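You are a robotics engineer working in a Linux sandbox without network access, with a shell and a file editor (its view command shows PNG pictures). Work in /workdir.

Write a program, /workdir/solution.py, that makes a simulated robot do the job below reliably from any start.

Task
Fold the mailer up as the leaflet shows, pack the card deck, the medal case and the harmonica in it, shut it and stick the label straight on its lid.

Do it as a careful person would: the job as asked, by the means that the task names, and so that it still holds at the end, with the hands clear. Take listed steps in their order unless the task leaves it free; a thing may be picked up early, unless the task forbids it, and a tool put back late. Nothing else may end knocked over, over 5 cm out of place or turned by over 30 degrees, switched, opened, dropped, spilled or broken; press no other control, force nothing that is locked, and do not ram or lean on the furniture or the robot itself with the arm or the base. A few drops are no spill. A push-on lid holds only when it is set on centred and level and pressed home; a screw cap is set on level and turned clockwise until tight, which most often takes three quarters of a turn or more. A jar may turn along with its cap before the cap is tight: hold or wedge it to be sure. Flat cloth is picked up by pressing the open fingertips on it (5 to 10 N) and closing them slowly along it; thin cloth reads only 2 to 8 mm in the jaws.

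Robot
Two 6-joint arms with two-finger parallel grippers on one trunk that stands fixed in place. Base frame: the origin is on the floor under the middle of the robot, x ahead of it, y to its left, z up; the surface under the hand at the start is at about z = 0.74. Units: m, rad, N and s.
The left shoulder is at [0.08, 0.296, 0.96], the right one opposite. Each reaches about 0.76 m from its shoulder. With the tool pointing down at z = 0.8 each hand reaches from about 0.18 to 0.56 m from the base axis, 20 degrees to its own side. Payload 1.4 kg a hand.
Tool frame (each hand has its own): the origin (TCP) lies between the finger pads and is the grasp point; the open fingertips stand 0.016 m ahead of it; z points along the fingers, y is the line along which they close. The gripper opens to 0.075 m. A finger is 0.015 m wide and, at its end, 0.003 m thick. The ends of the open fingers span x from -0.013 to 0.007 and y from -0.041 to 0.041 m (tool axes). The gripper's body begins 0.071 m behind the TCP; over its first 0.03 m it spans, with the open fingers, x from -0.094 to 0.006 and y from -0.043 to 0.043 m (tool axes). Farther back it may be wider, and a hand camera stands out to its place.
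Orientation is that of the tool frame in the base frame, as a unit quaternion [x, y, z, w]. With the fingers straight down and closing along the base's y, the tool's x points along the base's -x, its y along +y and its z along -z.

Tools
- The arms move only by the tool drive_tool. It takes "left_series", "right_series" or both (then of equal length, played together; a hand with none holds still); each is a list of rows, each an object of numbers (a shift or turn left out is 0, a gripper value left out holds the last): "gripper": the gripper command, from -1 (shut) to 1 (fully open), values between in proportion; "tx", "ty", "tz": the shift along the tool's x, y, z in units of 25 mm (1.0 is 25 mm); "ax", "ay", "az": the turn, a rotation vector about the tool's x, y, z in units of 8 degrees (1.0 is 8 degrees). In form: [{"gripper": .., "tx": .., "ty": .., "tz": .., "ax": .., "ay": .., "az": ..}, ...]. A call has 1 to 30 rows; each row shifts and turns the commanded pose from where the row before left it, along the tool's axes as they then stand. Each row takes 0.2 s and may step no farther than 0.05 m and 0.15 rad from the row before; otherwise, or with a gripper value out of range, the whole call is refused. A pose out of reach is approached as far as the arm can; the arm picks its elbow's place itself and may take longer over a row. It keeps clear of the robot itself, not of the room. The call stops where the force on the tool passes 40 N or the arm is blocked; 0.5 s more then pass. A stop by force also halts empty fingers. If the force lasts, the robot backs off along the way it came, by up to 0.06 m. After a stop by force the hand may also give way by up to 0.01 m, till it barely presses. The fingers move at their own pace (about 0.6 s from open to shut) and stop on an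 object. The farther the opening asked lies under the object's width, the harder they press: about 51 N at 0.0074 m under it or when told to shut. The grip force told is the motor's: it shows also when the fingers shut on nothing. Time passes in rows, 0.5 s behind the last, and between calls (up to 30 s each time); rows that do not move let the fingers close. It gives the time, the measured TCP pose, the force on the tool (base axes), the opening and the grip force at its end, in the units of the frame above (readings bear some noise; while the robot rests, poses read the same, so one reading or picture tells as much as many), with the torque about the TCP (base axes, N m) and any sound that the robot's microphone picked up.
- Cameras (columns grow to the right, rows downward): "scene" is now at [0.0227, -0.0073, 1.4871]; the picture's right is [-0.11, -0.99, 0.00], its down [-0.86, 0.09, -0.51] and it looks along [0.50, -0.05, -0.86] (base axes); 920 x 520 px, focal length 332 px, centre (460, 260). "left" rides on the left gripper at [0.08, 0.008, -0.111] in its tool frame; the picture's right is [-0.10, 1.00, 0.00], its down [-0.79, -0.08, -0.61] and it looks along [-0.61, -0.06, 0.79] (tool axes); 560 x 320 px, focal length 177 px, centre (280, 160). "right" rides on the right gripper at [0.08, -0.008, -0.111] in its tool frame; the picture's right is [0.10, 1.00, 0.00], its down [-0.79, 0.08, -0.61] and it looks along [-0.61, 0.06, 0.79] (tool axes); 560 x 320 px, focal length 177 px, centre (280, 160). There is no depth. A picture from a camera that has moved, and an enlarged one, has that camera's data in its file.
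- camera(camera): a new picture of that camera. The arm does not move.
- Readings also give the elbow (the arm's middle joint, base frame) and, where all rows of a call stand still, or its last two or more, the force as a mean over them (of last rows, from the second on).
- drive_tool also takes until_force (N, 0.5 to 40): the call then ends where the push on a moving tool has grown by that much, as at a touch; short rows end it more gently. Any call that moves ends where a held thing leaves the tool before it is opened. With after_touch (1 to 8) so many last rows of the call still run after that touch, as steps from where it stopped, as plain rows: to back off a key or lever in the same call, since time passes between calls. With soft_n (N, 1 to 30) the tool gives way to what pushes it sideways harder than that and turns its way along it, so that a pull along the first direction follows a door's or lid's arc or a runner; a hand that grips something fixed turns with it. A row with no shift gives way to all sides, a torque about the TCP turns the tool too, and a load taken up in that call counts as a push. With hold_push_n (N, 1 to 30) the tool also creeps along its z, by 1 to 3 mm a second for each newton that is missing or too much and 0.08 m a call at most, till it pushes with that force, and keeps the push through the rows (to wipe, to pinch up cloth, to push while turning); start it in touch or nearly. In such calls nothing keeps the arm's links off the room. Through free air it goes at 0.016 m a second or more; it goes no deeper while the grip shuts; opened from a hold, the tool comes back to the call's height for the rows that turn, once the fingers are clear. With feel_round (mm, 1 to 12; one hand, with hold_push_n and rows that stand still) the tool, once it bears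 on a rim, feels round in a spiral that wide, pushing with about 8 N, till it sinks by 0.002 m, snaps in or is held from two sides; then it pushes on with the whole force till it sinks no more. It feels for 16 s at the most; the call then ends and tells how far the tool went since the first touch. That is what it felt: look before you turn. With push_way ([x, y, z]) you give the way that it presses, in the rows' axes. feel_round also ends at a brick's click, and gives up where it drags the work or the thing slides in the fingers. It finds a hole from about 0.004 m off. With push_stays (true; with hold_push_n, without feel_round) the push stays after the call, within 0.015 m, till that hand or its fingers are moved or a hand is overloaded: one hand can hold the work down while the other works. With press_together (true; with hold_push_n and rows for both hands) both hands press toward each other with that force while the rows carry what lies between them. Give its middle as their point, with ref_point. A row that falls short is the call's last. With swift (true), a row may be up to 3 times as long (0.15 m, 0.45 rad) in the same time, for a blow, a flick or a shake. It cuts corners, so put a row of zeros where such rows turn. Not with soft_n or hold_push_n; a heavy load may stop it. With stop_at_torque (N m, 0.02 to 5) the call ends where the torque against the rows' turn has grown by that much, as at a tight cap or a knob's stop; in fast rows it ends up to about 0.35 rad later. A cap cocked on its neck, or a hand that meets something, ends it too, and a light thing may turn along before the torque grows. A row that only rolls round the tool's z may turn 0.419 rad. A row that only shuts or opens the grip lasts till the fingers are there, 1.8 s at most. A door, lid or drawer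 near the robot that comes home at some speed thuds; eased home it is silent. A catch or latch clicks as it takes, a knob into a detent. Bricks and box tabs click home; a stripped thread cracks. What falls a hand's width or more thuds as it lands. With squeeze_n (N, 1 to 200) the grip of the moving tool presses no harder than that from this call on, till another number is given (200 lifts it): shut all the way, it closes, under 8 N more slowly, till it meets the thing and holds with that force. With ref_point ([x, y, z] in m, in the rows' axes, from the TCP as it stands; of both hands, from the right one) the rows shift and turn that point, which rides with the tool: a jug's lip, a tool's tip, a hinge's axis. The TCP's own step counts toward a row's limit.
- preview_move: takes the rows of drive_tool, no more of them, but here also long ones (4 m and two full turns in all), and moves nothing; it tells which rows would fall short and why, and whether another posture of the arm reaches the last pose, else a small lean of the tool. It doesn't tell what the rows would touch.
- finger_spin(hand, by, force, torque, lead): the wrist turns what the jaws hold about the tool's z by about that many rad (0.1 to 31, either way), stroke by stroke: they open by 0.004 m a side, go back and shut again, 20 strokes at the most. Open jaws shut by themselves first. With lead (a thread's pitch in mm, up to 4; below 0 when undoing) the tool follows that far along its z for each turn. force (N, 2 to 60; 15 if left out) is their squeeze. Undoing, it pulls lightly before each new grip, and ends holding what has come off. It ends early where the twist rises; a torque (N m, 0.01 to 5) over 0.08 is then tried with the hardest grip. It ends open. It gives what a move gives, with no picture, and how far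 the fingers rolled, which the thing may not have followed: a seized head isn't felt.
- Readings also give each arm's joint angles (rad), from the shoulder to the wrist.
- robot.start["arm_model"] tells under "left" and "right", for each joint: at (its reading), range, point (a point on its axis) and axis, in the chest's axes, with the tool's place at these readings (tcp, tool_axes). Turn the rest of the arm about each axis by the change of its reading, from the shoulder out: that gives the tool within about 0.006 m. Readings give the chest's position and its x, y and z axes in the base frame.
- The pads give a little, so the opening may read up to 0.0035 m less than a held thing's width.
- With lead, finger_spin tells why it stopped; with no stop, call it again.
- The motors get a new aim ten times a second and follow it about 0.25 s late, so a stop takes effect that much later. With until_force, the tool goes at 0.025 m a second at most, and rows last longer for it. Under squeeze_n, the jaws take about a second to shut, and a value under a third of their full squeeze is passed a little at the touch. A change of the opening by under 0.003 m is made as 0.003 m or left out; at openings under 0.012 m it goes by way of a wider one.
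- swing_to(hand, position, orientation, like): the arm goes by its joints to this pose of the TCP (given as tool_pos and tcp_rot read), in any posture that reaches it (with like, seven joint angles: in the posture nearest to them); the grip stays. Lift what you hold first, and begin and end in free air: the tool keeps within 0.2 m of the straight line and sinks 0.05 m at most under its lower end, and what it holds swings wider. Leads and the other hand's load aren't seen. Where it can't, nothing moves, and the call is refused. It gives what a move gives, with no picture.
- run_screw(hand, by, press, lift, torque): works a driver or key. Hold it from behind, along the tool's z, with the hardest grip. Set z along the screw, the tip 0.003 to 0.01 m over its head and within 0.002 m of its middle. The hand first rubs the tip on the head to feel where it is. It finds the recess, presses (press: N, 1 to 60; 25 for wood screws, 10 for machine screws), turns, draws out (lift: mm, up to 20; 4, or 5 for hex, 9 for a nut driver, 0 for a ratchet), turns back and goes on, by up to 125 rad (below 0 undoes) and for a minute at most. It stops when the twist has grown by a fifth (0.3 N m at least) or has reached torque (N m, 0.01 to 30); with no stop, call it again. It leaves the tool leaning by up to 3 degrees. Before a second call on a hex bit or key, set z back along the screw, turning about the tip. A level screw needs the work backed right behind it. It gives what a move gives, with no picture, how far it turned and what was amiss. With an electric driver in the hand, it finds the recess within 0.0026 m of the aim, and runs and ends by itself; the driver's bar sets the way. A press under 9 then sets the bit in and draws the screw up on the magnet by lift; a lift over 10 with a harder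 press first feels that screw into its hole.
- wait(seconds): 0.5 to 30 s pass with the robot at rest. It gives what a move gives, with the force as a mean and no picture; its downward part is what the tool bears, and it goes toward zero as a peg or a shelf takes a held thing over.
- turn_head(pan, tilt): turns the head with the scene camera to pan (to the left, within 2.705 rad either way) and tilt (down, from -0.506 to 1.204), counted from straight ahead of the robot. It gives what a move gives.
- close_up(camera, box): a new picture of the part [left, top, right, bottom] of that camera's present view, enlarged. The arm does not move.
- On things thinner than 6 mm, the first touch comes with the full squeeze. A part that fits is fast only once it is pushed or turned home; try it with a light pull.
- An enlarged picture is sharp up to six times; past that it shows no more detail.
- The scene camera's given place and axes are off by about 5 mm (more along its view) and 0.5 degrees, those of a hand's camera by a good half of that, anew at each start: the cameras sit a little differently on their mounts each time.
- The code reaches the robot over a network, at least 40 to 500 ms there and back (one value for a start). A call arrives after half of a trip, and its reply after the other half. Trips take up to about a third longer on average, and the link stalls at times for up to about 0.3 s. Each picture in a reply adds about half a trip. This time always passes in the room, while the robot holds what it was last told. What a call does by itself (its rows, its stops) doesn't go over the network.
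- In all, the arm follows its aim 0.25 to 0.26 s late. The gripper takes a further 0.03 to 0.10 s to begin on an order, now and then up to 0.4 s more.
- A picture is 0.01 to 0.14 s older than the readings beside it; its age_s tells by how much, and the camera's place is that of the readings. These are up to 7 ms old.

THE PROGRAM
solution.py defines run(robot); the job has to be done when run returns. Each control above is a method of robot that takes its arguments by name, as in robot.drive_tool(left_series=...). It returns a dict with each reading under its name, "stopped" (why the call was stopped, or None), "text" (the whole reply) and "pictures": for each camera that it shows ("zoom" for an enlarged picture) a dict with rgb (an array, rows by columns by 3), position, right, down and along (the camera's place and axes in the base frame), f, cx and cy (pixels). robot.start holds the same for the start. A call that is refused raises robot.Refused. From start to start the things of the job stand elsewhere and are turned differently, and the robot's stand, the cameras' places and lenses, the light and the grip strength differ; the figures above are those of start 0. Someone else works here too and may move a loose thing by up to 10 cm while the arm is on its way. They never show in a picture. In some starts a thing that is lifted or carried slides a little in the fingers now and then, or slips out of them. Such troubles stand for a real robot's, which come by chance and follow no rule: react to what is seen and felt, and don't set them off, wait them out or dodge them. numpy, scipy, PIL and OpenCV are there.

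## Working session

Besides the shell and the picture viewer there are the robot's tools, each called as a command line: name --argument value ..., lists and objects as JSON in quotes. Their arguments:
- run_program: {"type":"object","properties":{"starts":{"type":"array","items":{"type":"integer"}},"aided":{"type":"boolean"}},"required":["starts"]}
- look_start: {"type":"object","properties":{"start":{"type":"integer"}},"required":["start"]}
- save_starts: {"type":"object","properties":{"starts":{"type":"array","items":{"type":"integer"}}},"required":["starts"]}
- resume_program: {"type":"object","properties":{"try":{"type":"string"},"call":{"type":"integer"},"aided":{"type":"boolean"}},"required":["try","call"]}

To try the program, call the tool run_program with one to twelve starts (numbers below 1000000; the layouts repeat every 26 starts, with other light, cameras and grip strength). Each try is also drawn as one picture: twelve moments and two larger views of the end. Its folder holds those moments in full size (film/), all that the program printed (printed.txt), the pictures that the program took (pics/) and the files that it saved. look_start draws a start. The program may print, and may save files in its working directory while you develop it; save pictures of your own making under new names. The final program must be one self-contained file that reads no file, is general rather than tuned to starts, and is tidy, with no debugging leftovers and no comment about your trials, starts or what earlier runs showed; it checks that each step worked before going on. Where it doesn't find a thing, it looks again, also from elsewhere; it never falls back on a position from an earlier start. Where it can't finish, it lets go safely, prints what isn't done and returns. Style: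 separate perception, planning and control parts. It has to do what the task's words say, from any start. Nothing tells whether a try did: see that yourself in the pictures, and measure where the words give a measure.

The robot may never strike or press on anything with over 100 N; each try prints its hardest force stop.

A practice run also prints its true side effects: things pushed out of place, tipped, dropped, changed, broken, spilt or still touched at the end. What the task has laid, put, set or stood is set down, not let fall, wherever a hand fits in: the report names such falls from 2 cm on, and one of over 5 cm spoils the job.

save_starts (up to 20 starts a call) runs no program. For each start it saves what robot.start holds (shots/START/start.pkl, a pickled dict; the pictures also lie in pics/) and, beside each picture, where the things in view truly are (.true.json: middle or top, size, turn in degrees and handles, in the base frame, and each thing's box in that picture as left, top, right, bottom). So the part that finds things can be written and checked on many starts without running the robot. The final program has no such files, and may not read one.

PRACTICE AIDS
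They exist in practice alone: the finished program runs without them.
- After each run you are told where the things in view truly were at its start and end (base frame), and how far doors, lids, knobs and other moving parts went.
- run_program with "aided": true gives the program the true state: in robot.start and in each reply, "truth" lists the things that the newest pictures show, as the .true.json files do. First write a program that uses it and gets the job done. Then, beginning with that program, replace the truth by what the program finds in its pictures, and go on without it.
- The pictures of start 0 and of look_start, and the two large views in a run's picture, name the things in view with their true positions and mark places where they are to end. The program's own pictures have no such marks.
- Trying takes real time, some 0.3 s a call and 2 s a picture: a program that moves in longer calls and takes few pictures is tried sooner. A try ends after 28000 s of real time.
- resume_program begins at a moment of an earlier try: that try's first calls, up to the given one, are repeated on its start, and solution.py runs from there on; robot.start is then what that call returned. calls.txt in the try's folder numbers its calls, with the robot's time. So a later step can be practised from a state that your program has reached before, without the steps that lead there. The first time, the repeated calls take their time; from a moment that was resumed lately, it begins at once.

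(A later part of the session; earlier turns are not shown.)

run_program --starts '[72,76,52,73,53,54,58,59,61,63,65,66]' --aided true

```text
start 72: the program ran to its end; ended at 1319 s after 514 calls; force stops 0; side effects: none; picture: runs/092_start72/film.png
truly, at the start (base frame, m): mailer middle [0.418, -0.065, 0.741], turned -25.0 degrees; card deck middle [0.231, 0.298, 0.748], turned -8.0 degrees; mailer inside top [0.42, -0.062, 0.743], turned -25.0 degrees; medal case middle [0.418, 0.295, 0.748], turned -88.0 degrees; harmonica middle [0.379, -0.449, 0.748], turned 109.0 degrees; label middle [0.508, -0.472, 0.815], turned -63.0 degrees; mailer left wall top middle [0.26, 0.009, 0.741], turned to 0.0 degrees (shut 90.0, open 0.0); mailer left inner wall middle [0.224, 0.026, 0.741], turned to 0.0 degrees (shut 90.0, open 0.0); mailer left outer wall middle [0.296, -0.008, 0.741], turned to -0.0 degrees (shut 90.0, open 0.0); mailer left back ear middle [0.348, 0.071, 0.741], turned to 0.0 degrees (shut 90.0, open 0.0); mailer left front ear middle [0.268, -0.099, 0.741], turned to -0.0 degrees (shut 90.0, open 0.0); mailer left lid wing middle [0.395, 0.155, 0.741], turned to 0.0 degrees (shut 90.0, open 0.0); mailer back wall middle [0.459, 0.021, 0.741], turned to -0.0 degrees (shut 90.0, open 0.0); mailer front wall middle [0.378, -0.152, 0.741], turned to 0.0 degrees (shut 90.0, open 0.0); mailer lid middle [0.499, 0.106, 0.741], turned to -0.0 degrees (shut 90.0, open 0.0); mailer right front ear middle [0.488, -0.202, 0.741], turned to -0.0 degrees (shut 90.0, open 0.0)
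truly, at the end (base frame, m): mailer middle [0.43, -0.005, 0.741], turned -79.0 degrees; medal case middle [0.432, -0.003, 0.768], turned 9.0 degrees; harmonica middle [0.433, -0.009, 0.785], turned -98.0 degrees; label middle [0.431, -0.029, 0.814], turned -80.0 degrees; mailer left wall top middle [0.412, 0.088, 0.814], turned to 93.9 degrees (shut 90.0, open 0.0); mailer left front ear middle [0.38, 0.082, 0.777], turned to 89.5 degrees (shut 90.0, open 0.0); mailer left outer wall middle [0.412, 0.092, 0.778], turned to 89.6 degrees (shut 90.0, open 0.0); mailer right front ear middle [0.415, -0.105, 0.777], turned to 89.5 degrees (shut 90.0, open 0.0); mailer left inner wall middle [0.413, 0.084, 0.778], turned to 85.6 degrees (shut 90.0, open 0.0); mailer left lid wing middle [0.415, 0.081, 0.785], turned to 89.2 degrees (shut 90.0, open 0.0); mailer right wall top middle [0.447, -0.099, 0.814], turned to 93.7 degrees (shut 90.0, open 0.0); mailer right outer wall middle [0.448, -0.102, 0.778], turned to 89.6 degrees (shut 90.0, open 0.0); mailer right inner wall middle [0.446, -0.095, 0.778], turned to 85.7 degrees (shut 90.0, open 0.0); mailer right lid wing middle [0.447, -0.091, 0.785], turned to 89.2 degrees (shut 90.0, open 0.0); label feeder middle [0.542, -0.455, 0.777], turned -63.0 degrees; mailer front wall middle [0.371, -0.016, 0.778], turned to 89.3 degrees (shut 90.0, open 0.0)
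truly, parts that move: mailer left wall top turns from 90 (shut) to 0 (open) degrees: 0 at the start, 0 to 99.6 on the way, 93.9 at the end; mailer left inner wall turns from 90 (shut) to 0 (open) degrees: 0 at the start, -1.5 to 103.5 on the way, 85.6 at the end; mailer left outer wall turns from 90 (shut) to 0 (open) degrees: -0 at the start, -0 to 90.4 on the way, 89.6 at the end; mailer left back ear turns from 90 (shut) to 0 (open) degrees: 0 at the start, -13.7 to 138.7 on the way, 89.5 at the end; mailer left front ear turns from 90 (shut) to 0 (open) degrees: -0 at the start, -7.3 to 145.4 on the way, 89.5 at the end; mailer left lid wing turns from 90 (shut) to 0 (open) degrees: 0 at the start, 0 to 97.7 on the way, 89.2 at the end; mailer back wall turns from 90 (shut) to 0 (open) degrees: -0 at the start, -0 to 142.6 on the way, 91 at the end; mailer front wall turns from 90 (shut) to 0 (open) degrees: 0 at the start, 0 to 138.6 on the way, 89.3 at the end
DONE 12

start 76: the program ran to its end; ended at 1572 s after 595 calls; force stops 1, the hardest at 70 N; side effects: none; picture: runs/092_start76/film.png
truly, at the start (base frame, m): mailer middle [0.422, -0.192, 0.741], turned -74.0 degrees; card deck middle [0.64, 0.074, 0.748], turned 131.0 degrees; mailer inside top [0.426, -0.191, 0.743], turned -74.0 degrees; medal case middle [0.397, 0.356, 0.748], turned 161.0 degrees; harmonica middle [0.543, -0.541, 0.748], turned 106.0 degrees; label middle [0.633, -0.423, 0.815], turned -78.0 degrees; mailer front wall middle [0.33, -0.219, 0.741], turned to 0.0 degrees (shut 90.0, open 0.0); mailer right front ear middle [0.365, -0.335, 0.741], turned to -0.0 degrees (shut 90.0, open 0.0); mailer left front ear middle [0.297, -0.102, 0.741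], turned to -0.0 degrees (shut 90.0, open 0.0); mailer right outer wall middle [0.46, -0.321, 0.741], turned to -0.0 degrees (shut 90.0, open 0.0); mailer right wall top middle [0.471, -0.36, 0.741], turned to 0.0 degrees (shut 90.0, open 0.0); mailer left outer wall middle [0.384, -0.062, 0.741], turned to -0.0 degrees (shut 90.0, open 0.0); mailer back wall middle [0.514, -0.165, 0.741], turned to -0.0 degrees (shut 90.0, open 0.0); mailer right inner wall middle [0.482, -0.397, 0.741], turned to 0.0 degrees (shut 90.0, open 0.0); mailer left wall top middle [0.373, -0.024, 0.741], turned to 0.0 degrees (shut 90.0, open 0.0); mailer right back ear middle [0.546, -0.282, 0.741], turned to 0.0 degrees (shut 90.0, open 0.0)
truly, at the end (base frame, m): mailer middle [0.429, 0.001, 0.741], turned -94.0 degrees; medal case middle [0.427, 0.002, 0.768], turned 175.0 degrees; harmonica middle [0.43, -0.008, 0.785], turned -94.0 degrees; label middle [0.423, -0.021, 0.814], turned -94.0 degrees; mailer right wall top middle [0.422, -0.094, 0.814], turned to 94.1 degrees (shut 90.0, open 0.0); mailer right front ear middle [0.389, -0.092, 0.777], turned to 89.5 degrees (shut 90.0, open 0.0); mailer left front ear middle [0.403, 0.098, 0.777], turned to 89.5 degrees (shut 90.0, open 0.0); mailer left wall top middle [0.436, 0.096, 0.814], turned to 94.6 degrees (shut 90.0, open 0.0); mailer right outer wall middle [0.422, -0.098, 0.778], turned to 89.6 degrees (shut 90.0, open 0.0); mailer right inner wall middle [0.422, -0.09, 0.778], turned to 85.3 degrees (shut 90.0, open 0.0); mailer right lid wing middle [0.424, -0.087, 0.785], turned to 89.2 degrees (shut 90.0, open 0.0); mailer left outer wall middle [0.436, 0.099, 0.778], turned to 89.7 degrees (shut 90.0, open 0.0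); mailer left inner wall middle [0.435, 0.092, 0.778], turned to 84.8 degrees (shut 90.0, open 0.0); mailer left lid wing middle [0.436, 0.088, 0.785], turned to 89.2 degrees (shut 90.0, open 0.0); mailer front wall middle [0.369, 0.005, 0.778], turned to 89.3 degrees (shut 90.0, open 0.0); mailer tuck flap middle [0.372, 0.005, 0.777], turned to 88.4 degrees (shut 90.0, open 0.0)
truly, parts that move: mailer front wall turns from 90 (shut) to 0 (open) degrees: 0 at the start, 0 to 139.4 on the way, 89.3 at the end; mailer right front ear turns from 90 (shut) to 0 (open) degrees: -0 at the start, -8.9 to 144.3 on the way, 89.5 at the end; mailer left front ear turns from 90 (shut) to 0 (open) degrees: -0 at the start, -8.9 to 147.8 on the way, 89.5 at the end; mailer right outer wall turns from 90 (shut) to 0 (open) degrees: -0 at the start, -0.3 to 90.3 on the way, 89.6 at the end; mailer right wall top turns from 90 (shut) to 0 (open) degrees: 0 at the start, -0.4 to 94.8 on the way, 94.1 at the end; mailer left outer wall turns from 90 (shut) to 0 (open) degrees: -0 at the start, -0 to 90.3 on the way, 89.7 at the end; mailer back wall turns from 90 (shut) to 0 (open) degrees: -0 at the start, -0 to 143.3 on the way, 91 at the end; mailer right inner wall turns from 90 (shut) to 0 (open) degrees: 0 at the start, -1.6 to 111.8 on the way, 85.3 at the end
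DONE 12

start 52: the program ran to its end; ended at 1604 s after 560 calls; force stops 0; side effects: none; picture: runs/092_start52/film.png
truly, at the start (base frame, m): mailer middle [0.507, 0.155, 0.741], turned -164.0 degrees; card deck middle [0.408, 0.357, 0.748], turned -161.0 degrees; mailer inside top [0.508, 0.151, 0.743], turned -164.0 degrees; medal case middle [0.61, 0.401, 0.748], turned -10.0 degrees; harmonica middle [0.438, -0.406, 0.748], turned -82.0 degrees; label middle [0.487, -0.242, 0.815], turned -114.0 degrees; mailer right inner wall middle [0.301, 0.096, 0.741], turned to -0.0 degrees (shut 90.0, open 0.0); mailer right wall top middle [0.339, 0.107, 0.741], turned to 0.0 degrees (shut 90.0, open 0.0); mailer right front ear middle [0.364, 0.212, 0.741], turned to -0.0 degrees (shut 90.0, open 0.0); mailer right outer wall middle [0.377, 0.118, 0.741], turned to -0.0 degrees (shut 90.0, open 0.0); mailer right back ear middle [0.416, 0.031, 0.741], turned to 0.0 degrees (shut 90.0, open 0.0); mailer front wall middle [0.481, 0.246, 0.741], turned to 0.0 degrees (shut 90.0, open 0.0); label feeder middle [0.521, -0.258, 0.777], turned -114.0 degrees; mailer back wall middle [0.533, 0.063, 0.741], turned to -0.0 degrees (shut 90.0, open 0.0); mailer right lid wing middle [0.449, -0.058, 0.741], turned to 0.0 degrees (shut 90.0, open 0.0); mailer lid middle [0.559, -0.027, 0.741], turned to -0.0 degrees (shut 90.0, open 0.0)
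truly, at the end (base frame, m): mailer middle [0.446, 0.007, 0.741], turned -75.0 degrees; medal case middle [0.447, 0.008, 0.768], turned 13.0 degrees; harmonica middle [0.452, 0.008, 0.785], turned 104.0 degrees; label middle [0.448, -0.016, 0.814], turned -75.0 degrees; mailer left wall top middle [0.421, 0.099, 0.814], turned to 94.2 degrees (shut 90.0, open 0.0); mailer left front ear middle [0.389, 0.09, 0.777], turned to 89.5 degrees (shut 90.0, open 0.0); label feeder middle [0.521, -0.258, 0.777], turned -114.0 degrees; mailer left outer wall middle [0.42, 0.102, 0.778], turned to 89.7 degrees (shut 90.0, open 0.0); mailer left inner wall middle [0.422, 0.095, 0.778], turned to 85.2 degrees (shut 90.0, open 0.0); mailer left lid wing middle [0.425, 0.092, 0.785], turned to 89.2 degrees (shut 90.0, open 0.0); mailer right front ear middle [0.439, -0.093, 0.777], turned to 89.5 degrees (shut 90.0, open 0.0); mailer right wall top middle [0.471, -0.085, 0.814], turned to 94.0 degrees (shut 90.0, open 0.0); mailer right outer wall middle [0.472, -0.088, 0.778], turned to 89.6 degrees (shut 90.0, open 0.0); mailer right inner wall middle [0.47, -0.081, 0.778], turned to 85.5 degrees (shut 90.0, open 0.0); mailer right lid wing middle [0.47, -0.077, 0.785], turned to 89.2 degrees (shut 90.0, open 0.0); mailer front wall middle [0.389, -0.008, 0.778], turned to 89.4 degrees (shut 90.0, open 0.0)
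truly, parts that move: mailer right inner wall turns from 90 (shut) to 0 (open) degrees: -0 at the start, -1.6 to 108.4 on the way, 85.5 at the end; mailer right wall top turns from 90 (shut) to 0 (open) degrees: 0 at the start, -0.1 to 94.9 on the way, 94 at the end; mailer right front ear turns from 90 (shut) to 0 (open) degrees: -0 at the start, -10.4 to 145.9 on the way, 89.5 at the end; mailer right outer wall turns from 90 (shut) to 0 (open) degrees: -0 at the start, -0.1 to 90.3 on the way, 89.6 at the end; mailer right back ear turns from 90 (shut) to 0 (open) degrees: 0 at the start, -5.3 to 141.1 on the way, 89.5 at the end; mailer front wall turns from 90 (shut) to 0 (open) degrees: 0 at the start, 0 to 140.1 on the way, 89.4 at the end; mailer back wall turns from 90 (shut) to 0 (open) degrees: -0 at the start, -0 to 143.5 on the way, 90.8 at the end; mailer right lid wing turns from 90 (shut) to 0 (open) degrees: 0 at the start, -0.3 to 101.9 on the way, 89.2 at the end
DONE 12

start 73: the program ran to its end; ended at 792 s after 322 calls; force stops 1, the hardest at 60 N; side effects: none; picture: runs/092_start73/film.png
truly, at the start (base frame, m): mailer middle [0.46, 0.095, 0.741], turned -49.0 degrees; card deck middle [0.373, 0.538, 0.748], turned -80.0 degrees; mailer inside top [0.464, 0.098, 0.743], turned -49.0 degrees; medal case middle [0.519, 0.434, 0.748], turned 175.0 degrees; harmonica middle [0.351, -0.31, 0.748], turned -46.0 degrees; label middle [0.622, -0.178, 0.815], turned -99.0 degrees; mailer left inner wall middle [0.32, 0.257, 0.741], turned to 0.0 degrees (shut 90.0, open 0.0); mailer left wall top middle [0.345, 0.227, 0.741], turned to 0.0 degrees (shut 90.0, open 0.0); mailer left outer wall middle [0.372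, 0.197, 0.741], turned to -0.0 degrees (shut 90.0, open 0.0); mailer left front ear middle [0.31, 0.125, 0.741], turned to -0.0 degrees (shut 90.0, open 0.0); mailer left back ear middle [0.452, 0.249, 0.741], turned to 0.0 degrees (shut 90.0, open 0.0); mailer left lid wing middle [0.528, 0.306, 0.741], turned to 0.0 degrees (shut 90.0, open 0.0); mailer front wall middle [0.389, 0.033, 0.741], turned to 0.0 degrees (shut 90.0, open 0.0); mailer back wall middle [0.533, 0.158, 0.741], turned to -0.0 degrees (shut 90.0, open 0.0); mailer lid middle [0.603, 0.22, 0.741], turned to -0.0 degrees (shut 90.0, open 0.0); mailer right front ear middle [0.469, -0.058, 0.741], turned to -0.0 degrees (shut 90.0, open 0.0)
truly, at the end (base frame, m): mailer middle [0.399, 0.01, 0.741], turned -102.0 degrees; mailer inside top [0.403, 0.009, 0.743], turned -102.0 degrees; medal case middle [0.519, 0.434, 0.748], turned 175.0 degrees; harmonica middle [0.351, -0.315, 0.748], turned -43.0 degrees; label middle [0.622, -0.178, 0.815], turned -99.0 degrees; mailer right wall top middle [0.368, -0.13, 0.803], turned to 25.7 degrees (shut 90.0, open 0.0); mailer left front ear middle [0.362, 0.143, 0.776], turned to -0.9 degrees (shut 90.0, open 0.0); mailer right inner wall middle [0.374, -0.1, 0.825], turned to 70.3 degrees (shut 90.0, open 0.0); mailer left inner wall middle [0.445, 0.219, 0.743], turned to 0.8 degrees (shut 90.0, open 0.0); mailer right outer wall middle [0.373, -0.107, 0.771], turned to 52.6 degrees (shut 90.0, open 0.0); mailer right lid wing middle [0.467, -0.122, 0.867], turned to -0.2 degrees (shut 90.0, open 0.0); mailer left wall top middle [0.436, 0.181, 0.742], turned to 0.7 degrees (shut 90.0, open 0.0); mailer right front ear middle [0.342, -0.076,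 0.78], turned to 86.6 degrees (shut 90.0, open 0.0); mailer left outer wall middle [0.428, 0.142, 0.742], turned to 0.0 degrees (shut 90.0, open 0.0); mailer right back ear middle [0.42, -0.096, 0.783], turned to 81.3 degrees (shut 90.0, open 0.0); mailer front wall middle [0.337, 0.024, 0.777], turned to 82.4 degrees (shut 90.0, open 0.0)
truly, parts that move: mailer left inner wall turns from 90 (shut) to 0 (open) degrees: 0 at the start, 0 to 0.9 on the way, 0.8 at the end; mailer left wall top turns from 90 (shut) to 0 (open) degrees: 0 at the start, 0 to 0.9 on the way, 0.7 at the end; mailer left outer wall turns from 90 (shut) to 0 (open) degrees: -0 at the start, -0 to 2.4 on the way, 0 at the end; mailer left front ear turns from 90 (shut) to 0 (open) degrees: -0 at the start, -6.8 to -0 on the way, -0.9 at the end; mailer left back ear turns from 90 (shut) to 0 (open) degrees: 0 at the start, -12.7 to 0.1 on the way, -0.4 at the end; mailer left lid wing turns from 90 (shut) to 0 (open) degrees: 0 at the start, -1.5 to 4.3 on the way, -0.7 at the end; mailer front wall turns from 90 (shut) to 0 (open) degrees: 0 at the start, 0 to 138.3 on the way, 82.4 at the end; mailer back wall turns from 90 (shut) to 0 (open) degrees: -0 at the start, -0 to 142.2 on the way, 73.9 at the end
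GAVE UP 6 a move was stopped: stopped in row 2 (right hand): the held thing left the tool; the commanded pose is now the measured one

start 53: the program ran to its end; ended at 1225 s after 463 calls; force stops 0; side effects: none; picture: runs/092_start53/film.png
truly, at the start (base frame, m): mailer middle [0.406, -0.023, 0.741], turned -50.0 degrees; card deck middle [0.523, 0.402, 0.748], turned -108.0 degrees; mailer inside top [0.409, -0.02, 0.743], turned -50.0 degrees; medal case middle [0.637, 0.278, 0.748], turned 101.0 degrees; harmonica middle [0.353, -0.29, 0.748], turned -45.0 degrees; label middle [0.459, -0.364, 0.815], turned -73.0 degrees; mailer left wall top middle [0.294, 0.111, 0.741], turned to 0.0 degrees (shut 90.0, open 0.0); mailer left inner wall middle [0.269, 0.142, 0.741], turned to 0.0 degrees (shut 90.0, open 0.0); mailer left outer wall middle [0.32, 0.081, 0.741], turned to -0.0 degrees (shut 90.0, open 0.0); mailer front wall middle [0.333, -0.084, 0.741], turned to 0.0 degrees (shut 90.0, open 0.0); mailer left back ear middle [0.401, 0.131, 0.741], turned to 0.0 degrees (shut 90.0, open 0.0); mailer right front ear middle [0.412, -0.176, 0.741], turned to -0.0 degrees (shut 90.0, open 0.0); mailer left front ear middle [0.256, 0.01, 0.741], turned to -0.0 degrees (shut 90.0, open 0.0); mailer left lid wing middle [0.478, 0.186, 0.741], turned to 0.0 degrees (shut 90.0, open 0.0); mailer back wall middle [0.48, 0.038, 0.741], turned to -0.0 degrees (shut 90.0, open 0.0); mailer right outer wall middle [0.493, -0.127, 0.741], turned to -0.0 degrees (shut 90.0, open 0.0)
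truly, at the end (base frame, m): mailer middle [0.42, 0.0, 0.741], turned -88.0 degrees; medal case middle [0.421, 0.003, 0.768], turned -178.0 degrees; harmonica middle [0.423, -0.006, 0.785], turned 78.0 degrees; label middle [0.419, -0.024, 0.814], turned -87.0 degrees; label feeder middle [0.495, -0.353, 0.777], turned -73.0 degrees; mailer left wall top middle [0.417, 0.095, 0.814], turned to 94.6 degrees (shut 90.0, open 0.0); mailer left front ear middle [0.384, 0.094, 0.777], turned to 89.5 degrees (shut 90.0, open 0.0); mailer right front ear middle [0.391, -0.096, 0.777], turned to 89.5 degrees (shut 90.0, open 0.0); mailer right wall top middle [0.424, -0.095, 0.814], turned to 93.6 degrees (shut 90.0, open 0.0); mailer left outer wall middle [0.417, 0.098, 0.778], turned to 89.7 degrees (shut 90.0, open 0.0); mailer right outer wall middle [0.424, -0.099, 0.778], turned to 89.6 degrees (shut 90.0, open 0.0); mailer left inner wall middle [0.417, 0.091, 0.778], turned to 84.8 degrees (shut 90.0, open 0.0); mailer left lid wing middle [0.418, 0.087, 0.785], turned to 89.2 degrees (shut 90.0, open 0.0); mailer right inner wall middle [0.424, -0.091, 0.778], turned to 85.8 degrees (shut 90.0, open 0.0); mailer right lid wing middle [0.425, -0.087, 0.785], turned to 89.2 degrees (shut 90.0, open 0.0); mailer front wall middle [0.361, -0.002, 0.778], turned to 89.3 degrees (shut 90.0, open 0.0)
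truly, parts that move: mailer left wall top turns from 90 (shut) to 0 (open) degrees: 0 at the start, 0 to 99.4 on the way, 94.6 at the end; mailer left inner wall turns from 90 (shut) to 0 (open) degrees: 0 at the start, 0 to 107.4 on the way, 84.8 at the end; mailer left outer wall turns from 90 (shut) to 0 (open) degrees: -0 at the start, -0 to 90.3 on the way, 89.7 at the end; mailer front wall turns from 90 (shut) to 0 (open) degrees: 0 at the start, 0 to 139.1 on the way, 89.3 at the end; mailer left back ear turns from 90 (shut) to 0 (open) degrees: 0 at the start, -14 to 140 on the way, 89.5 at the end; mailer right front ear turns from 90 (shut) to 0 (open) degrees: -0 at the start, -8.4 to 143.5 on the way, 89.5 at the end; mailer left front ear turns from 90 (shut) to 0 (open) degrees: -0 at the start, -8.4 to 147 on the way, 89.5 at the end; mailer left lid wing turns from 90 (shut) to 0 (open) degrees: 0 at the start, 0 to 97.7 on the way, 89.2 at the end
DONE 12

start 54: the program ran to its end; ended at 1461 s after 521 calls; force stops 0; side effects: none; picture: runs/092_start54/film.png
truly, at the start (base frame, m): mailer middle [0.372, -0.077, 0.741], turned -68.0 degrees; card deck middle [0.372, 0.319, 0.748], turned 80.0 degrees; mailer inside top [0.376, -0.075, 0.743], turned -68.0 degrees; medal case middle [0.555, 0.195, 0.748], turned -4.0 degrees; harmonica middle [0.336, -0.371, 0.748], turned -158.0 degrees; label middle [0.564, -0.47, 0.815], turned -71.0 degrees; mailer right front ear middle [0.331, -0.225, 0.741], turned to -0.0 degrees (shut 90.0, open 0.0); mailer right outer wall middle [0.424, -0.202, 0.741], turned to -0.0 degrees (shut 90.0, open 0.0); mailer right wall top middle [0.439, -0.238, 0.741], turned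 to 0.0 degrees (shut 90.0, open 0.0); mailer right inner wall middle [0.454, -0.275, 0.741], turned to 0.0 degrees (shut 90.0, open 0.0); mailer front wall middle [0.284, -0.113, 0.741], turned to -0.0 degrees (shut 90.0, open 0.0); mailer left wall top middle [0.306, 0.085, 0.741], turned to 0.0 degrees (shut 90.0, open 0.0); mailer left inner wall middle [0.291, 0.121, 0.741], turned to 0.0 degrees (shut 90.0, open 0.0); mailer left outer wall middle [0.321, 0.048, 0.741], turned to -0.0 degrees (shut 90.0, open 0.0); mailer left front ear middle [0.239, 0.0, 0.741], turned to -0.0 degrees (shut 90.0, open 0.0); mailer right back ear middle [0.505, -0.153, 0.741], turned to 0.0 degrees (shut 90.0, open 0.0)
truly, at the end (base frame, m): mailer middle [0.394, -0.006, 0.741], turned -76.0 degrees; medal case middle [0.393, -0.004, 0.768], turned 10.0 degrees; harmonica middle [0.399, -0.007, 0.785], turned -64.0 degrees; label middle [0.401, -0.026, 0.814], turned -75.0 degrees; mailer left wall top middle [0.371, 0.086, 0.814], turned to 94.2 degrees (shut 90.0, open 0.0); mailer right front ear middle [0.385, -0.106, 0.777], turned to 89.5 degrees (shut 90.0, open 0.0); mailer right wall top middle [0.417, -0.098, 0.814], turned to 93.6 degrees (shut 90.0, open 0.0); mailer left front ear middle [0.339, 0.078, 0.777], turned to 89.5 degrees (shut 90.0, open 0.0); mailer left outer wall middle [0.37, 0.089, 0.778], turned to 89.7 degrees (shut 90.0, open 0.0); mailer left inner wall middle [0.372, 0.083, 0.778], turned to 85.2 degrees (shut 90.0, open 0.0); mailer left lid wing middle [0.374, 0.079, 0.785], turned to 89.2 degrees (shut 90.0, open 0.0); mailer right outer wall middle [0.418, -0.102, 0.778], turned to 89.6 degrees (shut 90.0, open 0.0); mailer right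 inner wall middle [0.416, -0.095, 0.778], turned to 85.8 degrees (shut 90.0, open 0.0); mailer right lid wing middle [0.417, -0.09, 0.785], turned to 89.2 degrees (shut 90.0, open 0.0); mailer front wall middle [0.336, -0.021, 0.778], turned to 89.4 degrees (shut 90.0, open 0.0); mailer tuck flap middle [0.339, -0.02, 0.777], turned to 88.3 degrees (shut 90.0, open 0.0)
truly, parts that move: mailer right front ear turns from 90 (shut) to 0 (open) degrees: -0 at the start, -8.1 to 146.7 on the way, 89.5 at the end; mailer right outer wall turns from 90 (shut) to 0 (open) degrees: -0 at the start, -0.1 to 90.4 on the way, 89.6 at the end; mailer right wall top turns from 90 (shut) to 0 (open) degrees: 0 at the start, -0.2 to 94.9 on the way, 93.6 at the end; mailer right inner wall turns from 90 (shut) to 0 (open) degrees: 0 at the start, -0.1 to 119.7 on the way, 85.8 at the end; mailer front wall turns from 90 (shut) to 0 (open) degrees: -0 at the start, -0 to 139 on the way, 89.4 at the end; mailer left wall top turns from 90 (shut) to 0 (open) degrees: 0 at the start, 0 to 99.1 on the way, 94.2 at the end; mailer left inner wall turns from 90 (shut) to 0 (open) degrees: 0 at the start, 0 to 108.2 on the way, 85.2 at the end; mailer left outer wall turns from 90 (shut) to 0 (open) degrees: -0 at the start, -0 to 90.3 on the way, 89.7 at the end
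DONE 12

start 58: the program ran to its end; ended at 1815 s after 651 calls; force stops 1, the hardest at 47 N; side effects: none; picture: runs/092_start58/film.png
truly, at the start (base frame, m): mailer middle [0.427, 0.128, 0.741], turned -141.0 degrees; card deck middle [0.481, 0.388, 0.748], turned -5.0 degrees; mailer inside top [0.43, 0.125, 0.743], turned -141.0 degrees; medal case middle [0.282, 0.3, 0.748], turned -149.0 degrees; harmonica middle [0.311, -0.383, 0.748], turned -93.0 degrees; label middle [0.462, -0.324, 0.815], turned -88.0 degrees; mailer right front ear middle [0.274, 0.124, 0.741], turned to -0.0 degrees (shut 90.0, open 0.0); mailer front wall middle [0.367, 0.201, 0.741], turned to 0.0 degrees (shut 90.0, open 0.0); mailer right outer wall middle [0.323, 0.042, 0.741], turned to -0.0 degrees (shut 90.0, open 0.0); label feeder middle [0.5, -0.322, 0.777], turned -88.0 degrees; mailer right wall top middle [0.292, 0.017, 0.741], turned to 0.0 degrees (shut 90.0, open 0.0); mailer right inner wall middle [0.261, -0.008, 0.741], turned to 0.0 degrees (shut 90.0, open 0.0); mailer left front ear middle [0.462, 0.277, 0.741], turned to -0.0 degrees (shut 90.0, open 0.0); mailer right back ear middle [0.393, -0.022, 0.741], turned to 0.0 degrees (shut 90.0, open 0.0); mailer back wall middle [0.488, 0.054, 0.741], turned to -0.0 degrees (shut 90.0, open 0.0); mailer left outer wall middle [0.532, 0.213, 0.741], turned to -0.0 degrees (shut 90.0, open 0.0)
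truly, at the end (base frame, m): mailer middle [0.427, -0.003, 0.741], turned -95.0 degrees; medal case middle [0.427, 0.0, 0.768], turned 174.0 degrees; harmonica middle [0.43, -0.009, 0.785], turned 71.0 degrees; label middle [0.423, -0.022, 0.814], turned -95.0 degrees; label feeder middle [0.5, -0.322, 0.777], turned -88.0 degrees; mailer right wall top middle [0.419, -0.098, 0.814], turned to 93.9 degrees (shut 90.0, open 0.0); mailer left front ear middle [0.403, 0.095, 0.777], turned to 89.5 degrees (shut 90.0, open 0.0); mailer left wall top middle [0.435, 0.092, 0.814], turned to 93.8 degrees (shut 90.0, open 0.0); mailer right front ear middle [0.387, -0.095, 0.777], turned to 89.5 degrees (shut 90.0, open 0.0); mailer right outer wall middle [0.419, -0.101, 0.778], turned to 89.6 degrees (shut 90.0, open 0.0); mailer left outer wall middle [0.436, 0.095, 0.778], turned to 89.6 degrees (shut 90.0, open 0.0); mailer right inner wall middle [0.42, -0.094, 0.778], turned to 85.5 degrees (shut 90.0, open 0.0); mailer right lid wing middle [0.422, -0.09, 0.785], turned to 89.2 degrees (shut 90.0, open 0.0); mailer left inner wall middle [0.435, 0.088, 0.778], turned to 85.6 degrees (shut 90.0, open 0.0); mailer left lid wing middle [0.436, 0.084, 0.785], turned to 89.2 degrees (shut 90.0, open 0.0); mailer front wall middle [0.368, 0.002, 0.778], turned to 89.3 degrees (shut 90.0, open 0.0)
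truly, parts that move: mailer right front ear turns from 90 (shut) to 0 (open) degrees: -0 at the start, -6.2 to 144.8 on the way, 89.5 at the end; mailer front wall turns from 90 (shut) to 0 (open) degrees: 0 at the start, 0 to 138 on the way, 89.3 at the end; mailer right outer wall turns from 90 (shut) to 0 (open) degrees: -0 at the start, -0.2 to 90.3 on the way, 89.6 at the end; mailer right wall top turns from 90 (shut) to 0 (open) degrees: 0 at the start, -0.1 to 94.8 on the way, 93.9 at the end; mailer right inner wall turns from 90 (shut) to 0 (open) degrees: 0 at the start, -0.4 to 110.8 on the way, 85.5 at the end; mailer left front ear turns from 90 (shut) to 0 (open) degrees: -0 at the start, -6.2 to 147.5 on the way, 89.5 at the end; mailer right back ear turns from 90 (shut) to 0 (open) degrees: 0 at the start, -18 to 139.5 on the way, 89.5 at the end; mailer back wall turns from 90 (shut) to 0 (open) degrees: -0 at the start, -0 to 144.1 on the way, 91 at the end
DONE 12

start 59: the program ran to its end; ended at 1598 s after 556 calls; force stops 3, the hardest at 46 N; side effects: none; picture: runs/092_start59/film.png
truly, at the start (base frame, m): mailer middle [0.374, -0.013, 0.741], turned 56.0 degrees; card deck middle [0.389, 0.436, 0.748], turned 118.0 degrees; mailer inside top [0.371, -0.011, 0.743], turned 56.0 degrees; medal case middle [0.513, 0.29, 0.748], turned -82.0 degrees; harmonica middle [0.362, -0.405, 0.748], turned -129.0 degrees; label middle [0.452, -0.471, 0.815], turned -80.0 degrees; mailer left front ear middle [0.383, -0.166, 0.741], turned to -0.0 degrees (shut 90.0, open 0.0); mailer right back ear middle [0.365, 0.141, 0.741], turned to -0.0 degrees (shut 90.0, open 0.0); mailer right lid wing middle [0.283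, 0.189, 0.741], turned to 0.0 degrees (shut 90.0, open 0.0); mailer back wall middle [0.295, 0.041, 0.741], turned to -0.0 degrees (shut 90.0, open 0.0); mailer left wall top middle [0.275, -0.157, 0.741], turned to 0.0 degrees (shut 90.0, open 0.0); mailer left outer wall middle [0.298, -0.124, 0.741], turned to -0.0 degrees (shut 90.0, open 0.0); mailer lid middle [0.218, 0.094, 0.741], turned to -0.0 degrees (shut 90.0, open 0.0); mailer left inner wall middle [0.253, -0.189, 0.741], turned to 0.0 degrees (shut 90.0, open 0.0); mailer right outer wall middle [0.45, 0.099, 0.741], turned to -0.0 degrees (shut 90.0, open 0.0); mailer front wall middle [0.453, -0.067, 0.741], turned to 0.0 degrees (shut 90.0, open 0.0)
truly, at the end (base frame, m): mailer middle [0.429, 0.008, 0.741], turned -89.0 degrees; medal case middle [0.434, 0.012, 0.768], turned 0.0 degrees; harmonica middle [0.435, 0.007, 0.785], turned 75.0 degrees; label middle [0.427, -0.015, 0.814], turned -89.0 degrees; mailer left wall top middle [0.427, 0.104, 0.814], turned to 94.7 degrees (shut 90.0, open 0.0); mailer left front ear middle [0.394, 0.103, 0.777], turned to 89.5 degrees (shut 90.0, open 0.0); mailer right front ear middle [0.397, -0.087, 0.777], turned to 89.5 degrees (shut 90.0, open 0.0); mailer right wall top middle [0.43, -0.087, 0.814], turned to 94.3 degrees (shut 90.0, open 0.0); label feeder middle [0.49, -0.464, 0.777], turned -80.0 degrees; mailer left outer wall middle [0.427, 0.107, 0.778], turned to 89.7 degrees (shut 90.0, open 0.0); mailer right outer wall middle [0.43, -0.09, 0.778], turned to 89.7 degrees (shut 90.0, open 0.0); mailer left inner wall middle [0.427, 0.1, 0.778], turned to 84.8 degrees (shut 90.0, open 0.0); mailer left lid wing middle [0.429, 0.096,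 0.785], turned to 89.2 degrees (shut 90.0, open 0.0); mailer right inner wall middle [0.43, -0.083, 0.778], turned to 85.2 degrees (shut 90.0, open 0.0); mailer right lid wing middle [0.431, -0.079, 0.785], turned to 89.2 degrees (shut 90.0, open 0.0); mailer front wall middle [0.369, 0.008, 0.778], turned to 89.3 degrees (shut 90.0, open 0.0)
truly, parts that move: mailer left front ear turns from 90 (shut) to 0 (open) degrees: -0 at the start, -5.8 to 149.2 on the way, 89.5 at the end; mailer right back ear turns from 90 (shut) to 0 (open) degrees: -0 at the start, -4.9 to 140.2 on the way, 89.5 at the end; mailer right lid wing turns from 90 (shut) to 0 (open) degrees: 0 at the start, 0 to 96.9 on the way, 89.2 at the end; mailer back wall turns from 90 (shut) to 0 (open) degrees: -0 at the start, -0 to 143 on the way, 91 at the end; mailer left wall top turns from 90 (shut) to 0 (open) degrees: 0 at the start, 0 to 99.4 on the way, 94.7 at the end; mailer left outer wall turns from 90 (shut) to 0 (open) degrees: -0 at the start, -0 to 90.3 on the way, 89.7 at the end; mailer lid turns from 90 (shut) to 0 (open) degrees: -0 at the start, -23.5 to 91.3 on the way, 91.3 at the end; mailer left inner wall turns from 90 (shut) to 0 (open) degrees: 0 at the start, -1.6 to 106.3 on the way, 84.8 at the end
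DONE 12

start 61: the program ran to its end; ended at 1654 s after 610 calls; force stops 1, the hardest at 40 N; side effects: none; picture: runs/092_start61/film.png
truly, at the start (base frame, m): mailer middle [0.388, 0.086, 0.741], turned -128.0 degrees; card deck middle [0.43, 0.401, 0.748], turned -117.0 degrees; mailer inside top [0.391, 0.084, 0.743], turned -128.0 degrees; medal case middle [0.624, 0.297, 0.748], turned 122.0 degrees; harmonica middle [0.374, -0.165, 0.748], turned -123.0 degrees; label middle [0.625, -0.272, 0.815], turned -63.0 degrees; mailer left front ear middle [0.388, 0.24, 0.741], turned to -0.0 degrees (shut 90.0, open 0.0); mailer front wall middle [0.313, 0.144, 0.741], turned to 0.0 degrees (shut 90.0, open 0.0); mailer right wall top middle [0.281, -0.052, 0.741], turned to 0.0 degrees (shut 90.0, open 0.0); mailer right inner wall middle [0.257, -0.083, 0.741], turned to 0.0 degrees (shut 90.0, open 0.0); mailer right outer wall middle [0.306, -0.021, 0.741], turned to -0.0 degrees (shut 90.0, open 0.0); mailer left outer wall middle [0.47, 0.193, 0.741], turned to -0.0 degrees (shut 90.0, open 0.0); mailer right front ear middle [0.239, 0.047, 0.741], turned to -0.0 degrees (shut 90.0, open 0.0); mailer left wall top middle [0.495, 0.225, 0.741], turned to 0.0 degrees (shut 90.0, open 0.0); mailer right back ear middle [0.389, -0.067, 0.741], turned to 0.0 degrees (shut 90.0, open 0.0); mailer left inner wall middle [0.519, 0.256, 0.741], turned to 0.0 degrees (shut 90.0, open 0.0)
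truly, at the end (base frame, m): mailer middle [0.412, -0.002, 0.741], turned -90.0 degrees; card deck middle [0.426, 0.417, 0.748], turned -162.0 degrees; mailer inside top [0.416, -0.002, 0.743], turned -90.0 degrees; medal case middle [0.563, 0.378, 0.748], turned -171.0 degrees; harmonica middle [0.369, -0.301, 0.748], turned 180.0 degrees; label middle [0.625, -0.272, 0.815], turned -63.0 degrees; mailer right wall top middle [0.412, -0.097, 0.814], turned to 94.2 degrees (shut 90.0, open 0.0); mailer left wall top middle [0.412, 0.094, 0.814], turned to 92.5 degrees (shut 90.0, open 0.0); mailer left front ear middle [0.379, 0.094, 0.777], turned to 89.5 degrees (shut 90.0, open 0.0); mailer left lid wing middle [0.473, 0.113, 0.872], turned to -0.6 degrees (shut 90.0, open 0.0); mailer right lid wing middle [0.472, -0.116, 0.872], turned to 0.2 degrees (shut 90.0, open 0.0); mailer right outer wall middle [0.412, -0.1, 0.778], turned to 89.6 degrees (shut 90.0, open 0.0); mailer left outer wall middle [0.412, 0.097, 0.778], turned to 89.6 degrees (shut 90.0, open 0.0); mailer right inner wall middle [0.412, -0.093, 0.778], turned to 85.3 degrees (shut 90.0, open 0.0); mailer left inner wall middle [0.412, 0.09, 0.778], turned to 86.9 degrees (shut 90.0, open 0.0); mailer front wall middle [0.353, -0.002, 0.778], turned to 89.1 degrees (shut 90.0, open 0.0)
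truly, parts that move: mailer left front ear turns from 90 (shut) to 0 (open) degrees: -0 at the start, -8.5 to 146.3 on the way, 89.5 at the end; mailer front wall turns from 90 (shut) to 0 (open) degrees: 0 at the start, 0 to 139.1 on the way, 89.1 at the end; mailer right wall top turns from 90 (shut) to 0 (open) degrees: 0 at the start, -0.3 to 94.8 on the way, 94.2 at the end; mailer right inner wall turns from 90 (shut) to 0 (open) degrees: 0 at the start, 0 to 112.1 on the way, 85.3 at the end; mailer right outer wall turns from 90 (shut) to 0 (open) degrees: -0 at the start, -0.3 to 90.3 on the way, 89.6 at the end; mailer left outer wall turns from 90 (shut) to 0 (open) degrees: -0 at the start, -0 to 90.3 on the way, 89.6 at the end; mailer right front ear turns from 90 (shut) to 0 (open) degrees: -0 at the start, -8.5 to 145 on the way, 89.5 at the end; mailer left wall top turns from 90 (shut) to 0 (open) degrees: 0 at the start, 0 to 99.2 on the way, 92.5 at the end
GAVE UP 7 the left side does not roll

start 63: the program ran to its end; ended at 1650 s after 581 calls; force stops 1, the hardest at 40 N; side effects: none; picture: runs/092_start63/film.png
truly, at the start (base frame, m): mailer middle [0.396, 0.03, 0.741], turned -59.0 degrees; card deck middle [0.366, 0.376, 0.748], turned 123.0 degrees; mailer inside top [0.4, 0.032, 0.743], turned -59.0 degrees; medal case middle [0.693, 0.236, 0.748], turned 52.0 degrees; harmonica middle [0.386, -0.292, 0.748], turned -121.0 degrees; label middle [0.634, -0.385, 0.815], turned -52.0 degrees; mailer right front ear middle [0.378, -0.122, 0.741], turned to -0.0 degrees (shut 90.0, open 0.0); mailer right outer wall middle [0.466, -0.085, 0.741], turned to -0.0 degrees (shut 90.0, open 0.0); mailer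 right wall top middle [0.486, -0.12, 0.741], turned to 0.0 degrees (shut 90.0, open 0.0); mailer left front ear middle [0.253, 0.086, 0.741], turned to -0.0 degrees (shut 90.0, open 0.0); mailer right inner wall middle [0.506, -0.153, 0.741], turned to 0.0 degrees (shut 90.0, open 0.0); mailer front wall middle [0.314, -0.019, 0.741], turned to -0.0 degrees (shut 90.0, open 0.0); mailer left outer wall middle [0.327, 0.146, 0.741], turned to -0.0 degrees (shut 90.0, open 0.0); mailer left wall top middle [0.306, 0.18, 0.741], turned to 0.0 degrees (shut 90.0, open 0.0); mailer left inner wall middle [0.286, 0.214, 0.741], turned to 0.0 degrees (shut 90.0, open 0.0); mailer right back ear middle [0.539, -0.025, 0.741], turned to 0.0 degrees (shut 90.0, open 0.0)
truly, at the end (base frame, m): mailer middle [0.412, -0.005, 0.741], turned -90.0 degrees; card deck middle [0.366, 0.376, 0.748], turned 123.0 degrees; mailer inside top [0.416, -0.005, 0.743], turned -90.0 degrees; medal case middle [0.537, 0.355, 0.748], turned 7.0 degrees; harmonica middle [0.38, -0.307, 0.748], turned 180.0 degrees; label middle [0.634, -0.385, 0.815], turned -52.0 degrees; mailer left wall top middle [0.411, 0.09, 0.814], turned to 94.5 degrees (shut 90.0, open 0.0); mailer left front ear middle [0.378, 0.09, 0.777], turned to 89.5 degrees (shut 90.0, open 0.0); mailer right wall top middle [0.412, -0.1, 0.814], turned to 94.2 degrees (shut 90.0, open 0.0); mailer left lid wing middle [0.472, 0.11, 0.872], turned to -0.5 degrees (shut 90.0, open 0.0); mailer right lid wing middle [0.473, -0.119, 0.872], turned to -0.2 degrees (shut 90.0, open 0.0); mailer left outer wall middle [0.411, 0.094, 0.778], turned to 89.6 degrees (shut 90.0, open 0.0); mailer right outer wall middle [0.412, -0.103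, 0.778], turned to 89.6 degrees (shut 90.0, open 0.0); mailer left inner wall middle [0.411, 0.087, 0.778], turned to 84.9 degrees (shut 90.0, open 0.0); mailer right inner wall middle [0.412, -0.096, 0.778], turned to 85.2 degrees (shut 90.0, open 0.0); mailer front wall middle [0.352, -0.005, 0.778], turned to 89.5 degrees (shut 90.0, open 0.0)
truly, parts that move: mailer right front ear turns from 90 (shut) to 0 (open) degrees: -0 at the start, -4.1 to 142.8 on the way, 89.5 at the end; mailer right outer wall turns from 90 (shut) to 0 (open) degrees: -0 at the start, -0.1 to 90.4 on the way, 89.6 at the end; mailer right wall top turns from 90 (shut) to 0 (open) degrees: 0 at the start, -0.4 to 94.8 on the way, 94.2 at the end; mailer left front ear turns from 90 (shut) to 0 (open) degrees: -0 at the start, -4.1 to 146.5 on the way, 89.5 at the end; mailer right inner wall turns from 90 (shut) to 0 (open) degrees: 0 at the start, -0.1 to 111.3 on the way, 85.2 at the end; mailer front wall turns from 90 (shut) to 0 (open) degrees: -0 at the start, -0 to 136.8 on the way, 89.5 at the end; mailer left outer wall turns from 90 (shut) to 0 (open) degrees: -0 at the start, -0 to 90.3 on the way, 89.6 at the end; mailer left wall top turns from 90 (shut) to 0 (open) degrees: 0 at the start, 0 to 99.4 on the way, 94.5 at the end
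GAVE UP 7 the left side does not roll

start 65: the program ran to its end; ended at 1677 s after 605 calls; force stops 1, the hardest at 41 N; side effects: none; picture: runs/092_start65/film.png
truly, at the start (base frame, m): mailer middle [0.418, 0.129, 0.741], turned -144.0 degrees; card deck middle [0.289, 0.345, 0.748], turned 21.0 degrees; mailer inside top [0.42, 0.126, 0.743], turned -144.0 degrees; medal case middle [0.391, 0.479, 0.748], turned -148.0 degrees; harmonica middle [0.381, -0.326, 0.748], turned -113.0 degrees; label middle [0.494, -0.304, 0.815], turned -92.0 degrees; mailer front wall middle [0.362, 0.206, 0.741], turned to 0.0 degrees (shut 90.0, open 0.0); mailer right front ear middle [0.264, 0.134, 0.741], turned to -0.0 degrees (shut 90.0, open 0.0); mailer left front ear middle [0.46, 0.277, 0.741], turned to -0.0 degrees (shut 90.0, open 0.0); label feeder middle [0.532, -0.306, 0.777], turned -92.0 degrees; mailer right outer wall middle [0.309, 0.05, 0.741], turned to -0.0 degrees (shut 90.0, open 0.0); mailer left outer wall middle [0.527, 0.209, 0.741], turned to -0.0 degrees (shut 90.0, open 0.0); mailer right wall top middle [0.277, 0.026, 0.741], turned to 0.0 degrees (shut 90.0, open 0.0); mailer back wall middle [0.474, 0.052, 0.741], turned to -0.0 degrees (shut 90.0, open 0.0); mailer left wall top middle [0.559, 0.232, 0.741], turned to 0.0 degrees (shut 90.0, open 0.0); mailer right inner wall middle [0.245, 0.003, 0.741], turned to 0.0 degrees (shut 90.0, open 0.0)
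truly, at the end (base frame, m): mailer middle [0.437, -0.002, 0.741], turned -90.0 degrees; card deck middle [0.289, 0.345, 0.748], turned 21.0 degrees; mailer inside top [0.441, -0.002, 0.743], turned -90.0 degrees; medal case middle [0.391, 0.479, 0.748], turned -148.0 degrees; harmonica middle [0.381, -0.326, 0.748], turned -113.0 degrees; label middle [0.494, -0.304, 0.815], turned -92.0 degrees; mailer left wall top middle [0.438, 0.094, 0.814], turned to 94.5 degrees (shut 90.0, open 0.0); mailer left front ear middle [0.405, 0.094, 0.777], turned to 89.5 degrees (shut 90.0, open 0.0); mailer right wall top middle [0.436, -0.097, 0.814], turned to 94.0 degrees (shut 90.0, open 0.0); label feeder middle [0.532, -0.306, 0.777], turned -92.0 degrees; mailer left lid wing middle [0.499, 0.112, 0.872], turned to -0.8 degrees (shut 90.0, open 0.0); mailer right lid wing middle [0.497, -0.116, 0.872], turned to -0.2 degrees (shut 90.0, open 0.0); mailer left outer wall middle [0.438, 0.097, 0.778], turned to 89.6 degrees (shut 90.0, open 0.0); mailer right outer wall middle [0.436, -0.1, 0.778], turned to 89.6 degrees (shut 90.0, open 0.0); mailer left inner wall middle [0.438, 0.09, 0.778], turned to 84.9 degrees (shut 90.0, open 0.0); mailer right inner wall middle [0.436, -0.093, 0.778], turned to 85.4 degrees (shut 90.0, open 0.0)
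truly, parts that move: mailer front wall turns from 90 (shut) to 0 (open) degrees: 0 at the start, 0 to 140 on the way, 89 at the end; mailer right front ear turns from 90 (shut) to 0 (open) degrees: -0 at the start, -10.2 to 144.8 on the way, 89.5 at the end; mailer left front ear turns from 90 (shut) to 0 (open) degrees: -0 at the start, -10.2 to 145.5 on the way, 89.5 at the end; mailer right outer wall turns from 90 (shut) to 0 (open) degrees: -0 at the start, -0.2 to 90.3 on the way, 89.6 at the end; mailer left outer wall turns from 90 (shut) to 0 (open) degrees: -0 at the start, -0 to 90.3 on the way, 89.6 at the end; mailer right wall top turns from 90 (shut) to 0 (open) degrees: 0 at the start, -0.1 to 94.8 on the way, 94 at the end; mailer back wall turns from 90 (shut) to 0 (open) degrees: -0 at the start, -0 to 143.2 on the way, 89.6 at the end; mailer left wall top turns from 90 (shut) to 0 (open) degrees: 0 at the start, -0.8 to 99.4 on the way, 94.5 at the end
GAVE UP 7 the left side does not roll

start 66: the program ran to its end; ended at 1668 s after 619 calls; force stops 1, the hardest at 49 N; side effects: none; picture: runs/092_start66/film.png
truly, at the start (base frame, m): mailer middle [0.383, -0.002, 0.741], turned -111.0 degrees; card deck middle [0.551, 0.351, 0.748], turned -173.0 degrees; mailer inside top [0.387, -0.004, 0.743], turned -111.0 degrees; medal case middle [0.426, 0.297, 0.748], turned -116.0 degrees; harmonica middle [0.401, -0.305, 0.748], turned 69.0 degrees; label middle [0.619, -0.43, 0.815], turned -86.0 degrees; mailer left front ear middle [0.339, 0.145, 0.741], turned to -0.0 degrees (shut 90.0, open 0.0); mailer right wall top middle [0.32, -0.166, 0.741], turned to 0.0 degrees (shut 90.0, open 0.0); mailer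 right inner wall middle [0.306, -0.202, 0.741], turned to 0.0 degrees (shut 90.0, open 0.0); mailer right outer wall middle [0.334, -0.128, 0.741], turned to -0.0 degrees (shut 90.0, open 0.0); mailer right back ear middle [0.427, -0.15, 0.741], turned to 0.0 degrees (shut 90.0, open 0.0); mailer front wall middle [0.294, 0.032, 0.741], turned to -0.0 degrees (shut 90.0, open 0.0); mailer left outer wall middle [0.432, 0.123, 0.741], turned to -0.0 degrees (shut 90.0, open 0.0); mailer left wall top middle [0.446, 0.161, 0.741], turned to 0.0 degrees (shut 90.0, open 0.0); mailer right front ear middle [0.251, -0.082, 0.741], turned to -0.0 degrees (shut 90.0, open 0.0); mailer left inner wall middle [0.46, 0.197, 0.741], turned to 0.0 degrees (shut 90.0, open 0.0)
truly, at the end (base frame, m): mailer middle [0.419, 0.0, 0.741], turned -91.0 degrees; card deck middle [0.551, 0.351, 0.748], turned -173.0 degrees; mailer inside top [0.423, 0.0, 0.743], turned -91.0 degrees; medal case middle [0.404, 0.321, 0.748], turned -177.0 degrees; harmonica middle [0.413, -0.32, 0.748], turned 176.0 degrees; label middle [0.619, -0.43, 0.815], turned -86.0 degrees; mailer right wall top middle [0.417, -0.095, 0.814], turned to 93.9 degrees (shut 90.0, open 0.0); mailer left wall top middle [0.42, 0.095, 0.814], turned to 93.8 degrees (shut 90.0, open 0.0); mailer left front ear middle [0.387, 0.095, 0.777], turned to 89.5 degrees (shut 90.0, open 0.0); mailer right lid wing middle [0.477, -0.115, 0.872], turned to -0.2 degrees (shut 90.0, open 0.0); mailer left lid wing middle [0.481, 0.113, 0.872], turned to -0.5 degrees (shut 90.0, open 0.0); mailer right outer wall middle [0.417, -0.099, 0.778], turned to 89.6 degrees (shut 90.0, open 0.0); mailer left outer wall middle [0.42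, 0.098, 0.778], turned to 89.6 degrees (shut 90.0, open 0.0); mailer right inner wall middle [0.417, -0.092, 0.778], turned to 85.6 degrees (shut 90.0, open 0.0); mailer left inner wall middle [0.42, 0.091, 0.778], turned to 85.6 degrees (shut 90.0, open 0.0); mailer front wall middle [0.359, 0.001, 0.778], turned to 89.2 degrees (shut 90.0, open 0.0)
truly, parts that move: mailer left front ear turns from 90 (shut) to 0 (open) degrees: -0 at the start, -3.7 to 147.6 on the way, 89.5 at the end; mailer right wall top turns from 90 (shut) to 0 (open) degrees: 0 at the start, -0.1 to 94.8 on the way, 93.9 at the end; mailer right inner wall turns from 90 (shut) to 0 (open) degrees: 0 at the start, -0.7 to 112 on the way, 85.6 at the end; mailer right outer wall turns from 90 (shut) to 0 (open) degrees: -0 at the start, -0.1 to 90.3 on the way, 89.6 at the end; mailer right back ear turns from 90 (shut) to 0 (open) degrees: 0 at the start, -0.9 to 139.9 on the way, 89.5 at the end; mailer front wall turns from 90 (shut) to 0 (open) degrees: -0 at the start, -0 to 136.5 on the way, 89.2 at the end; mailer left outer wall turns from 90 (shut) to 0 (open) degrees: -0 at the start, -0 to 90.3 on the way, 89.6 at the end; mailer left wall top turns from 90 (shut) to 0 (open) degrees: 0 at the start, 0 to 99.5 on the way, 93.8 at the end
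GAVE UP 7 the left side does not roll
```

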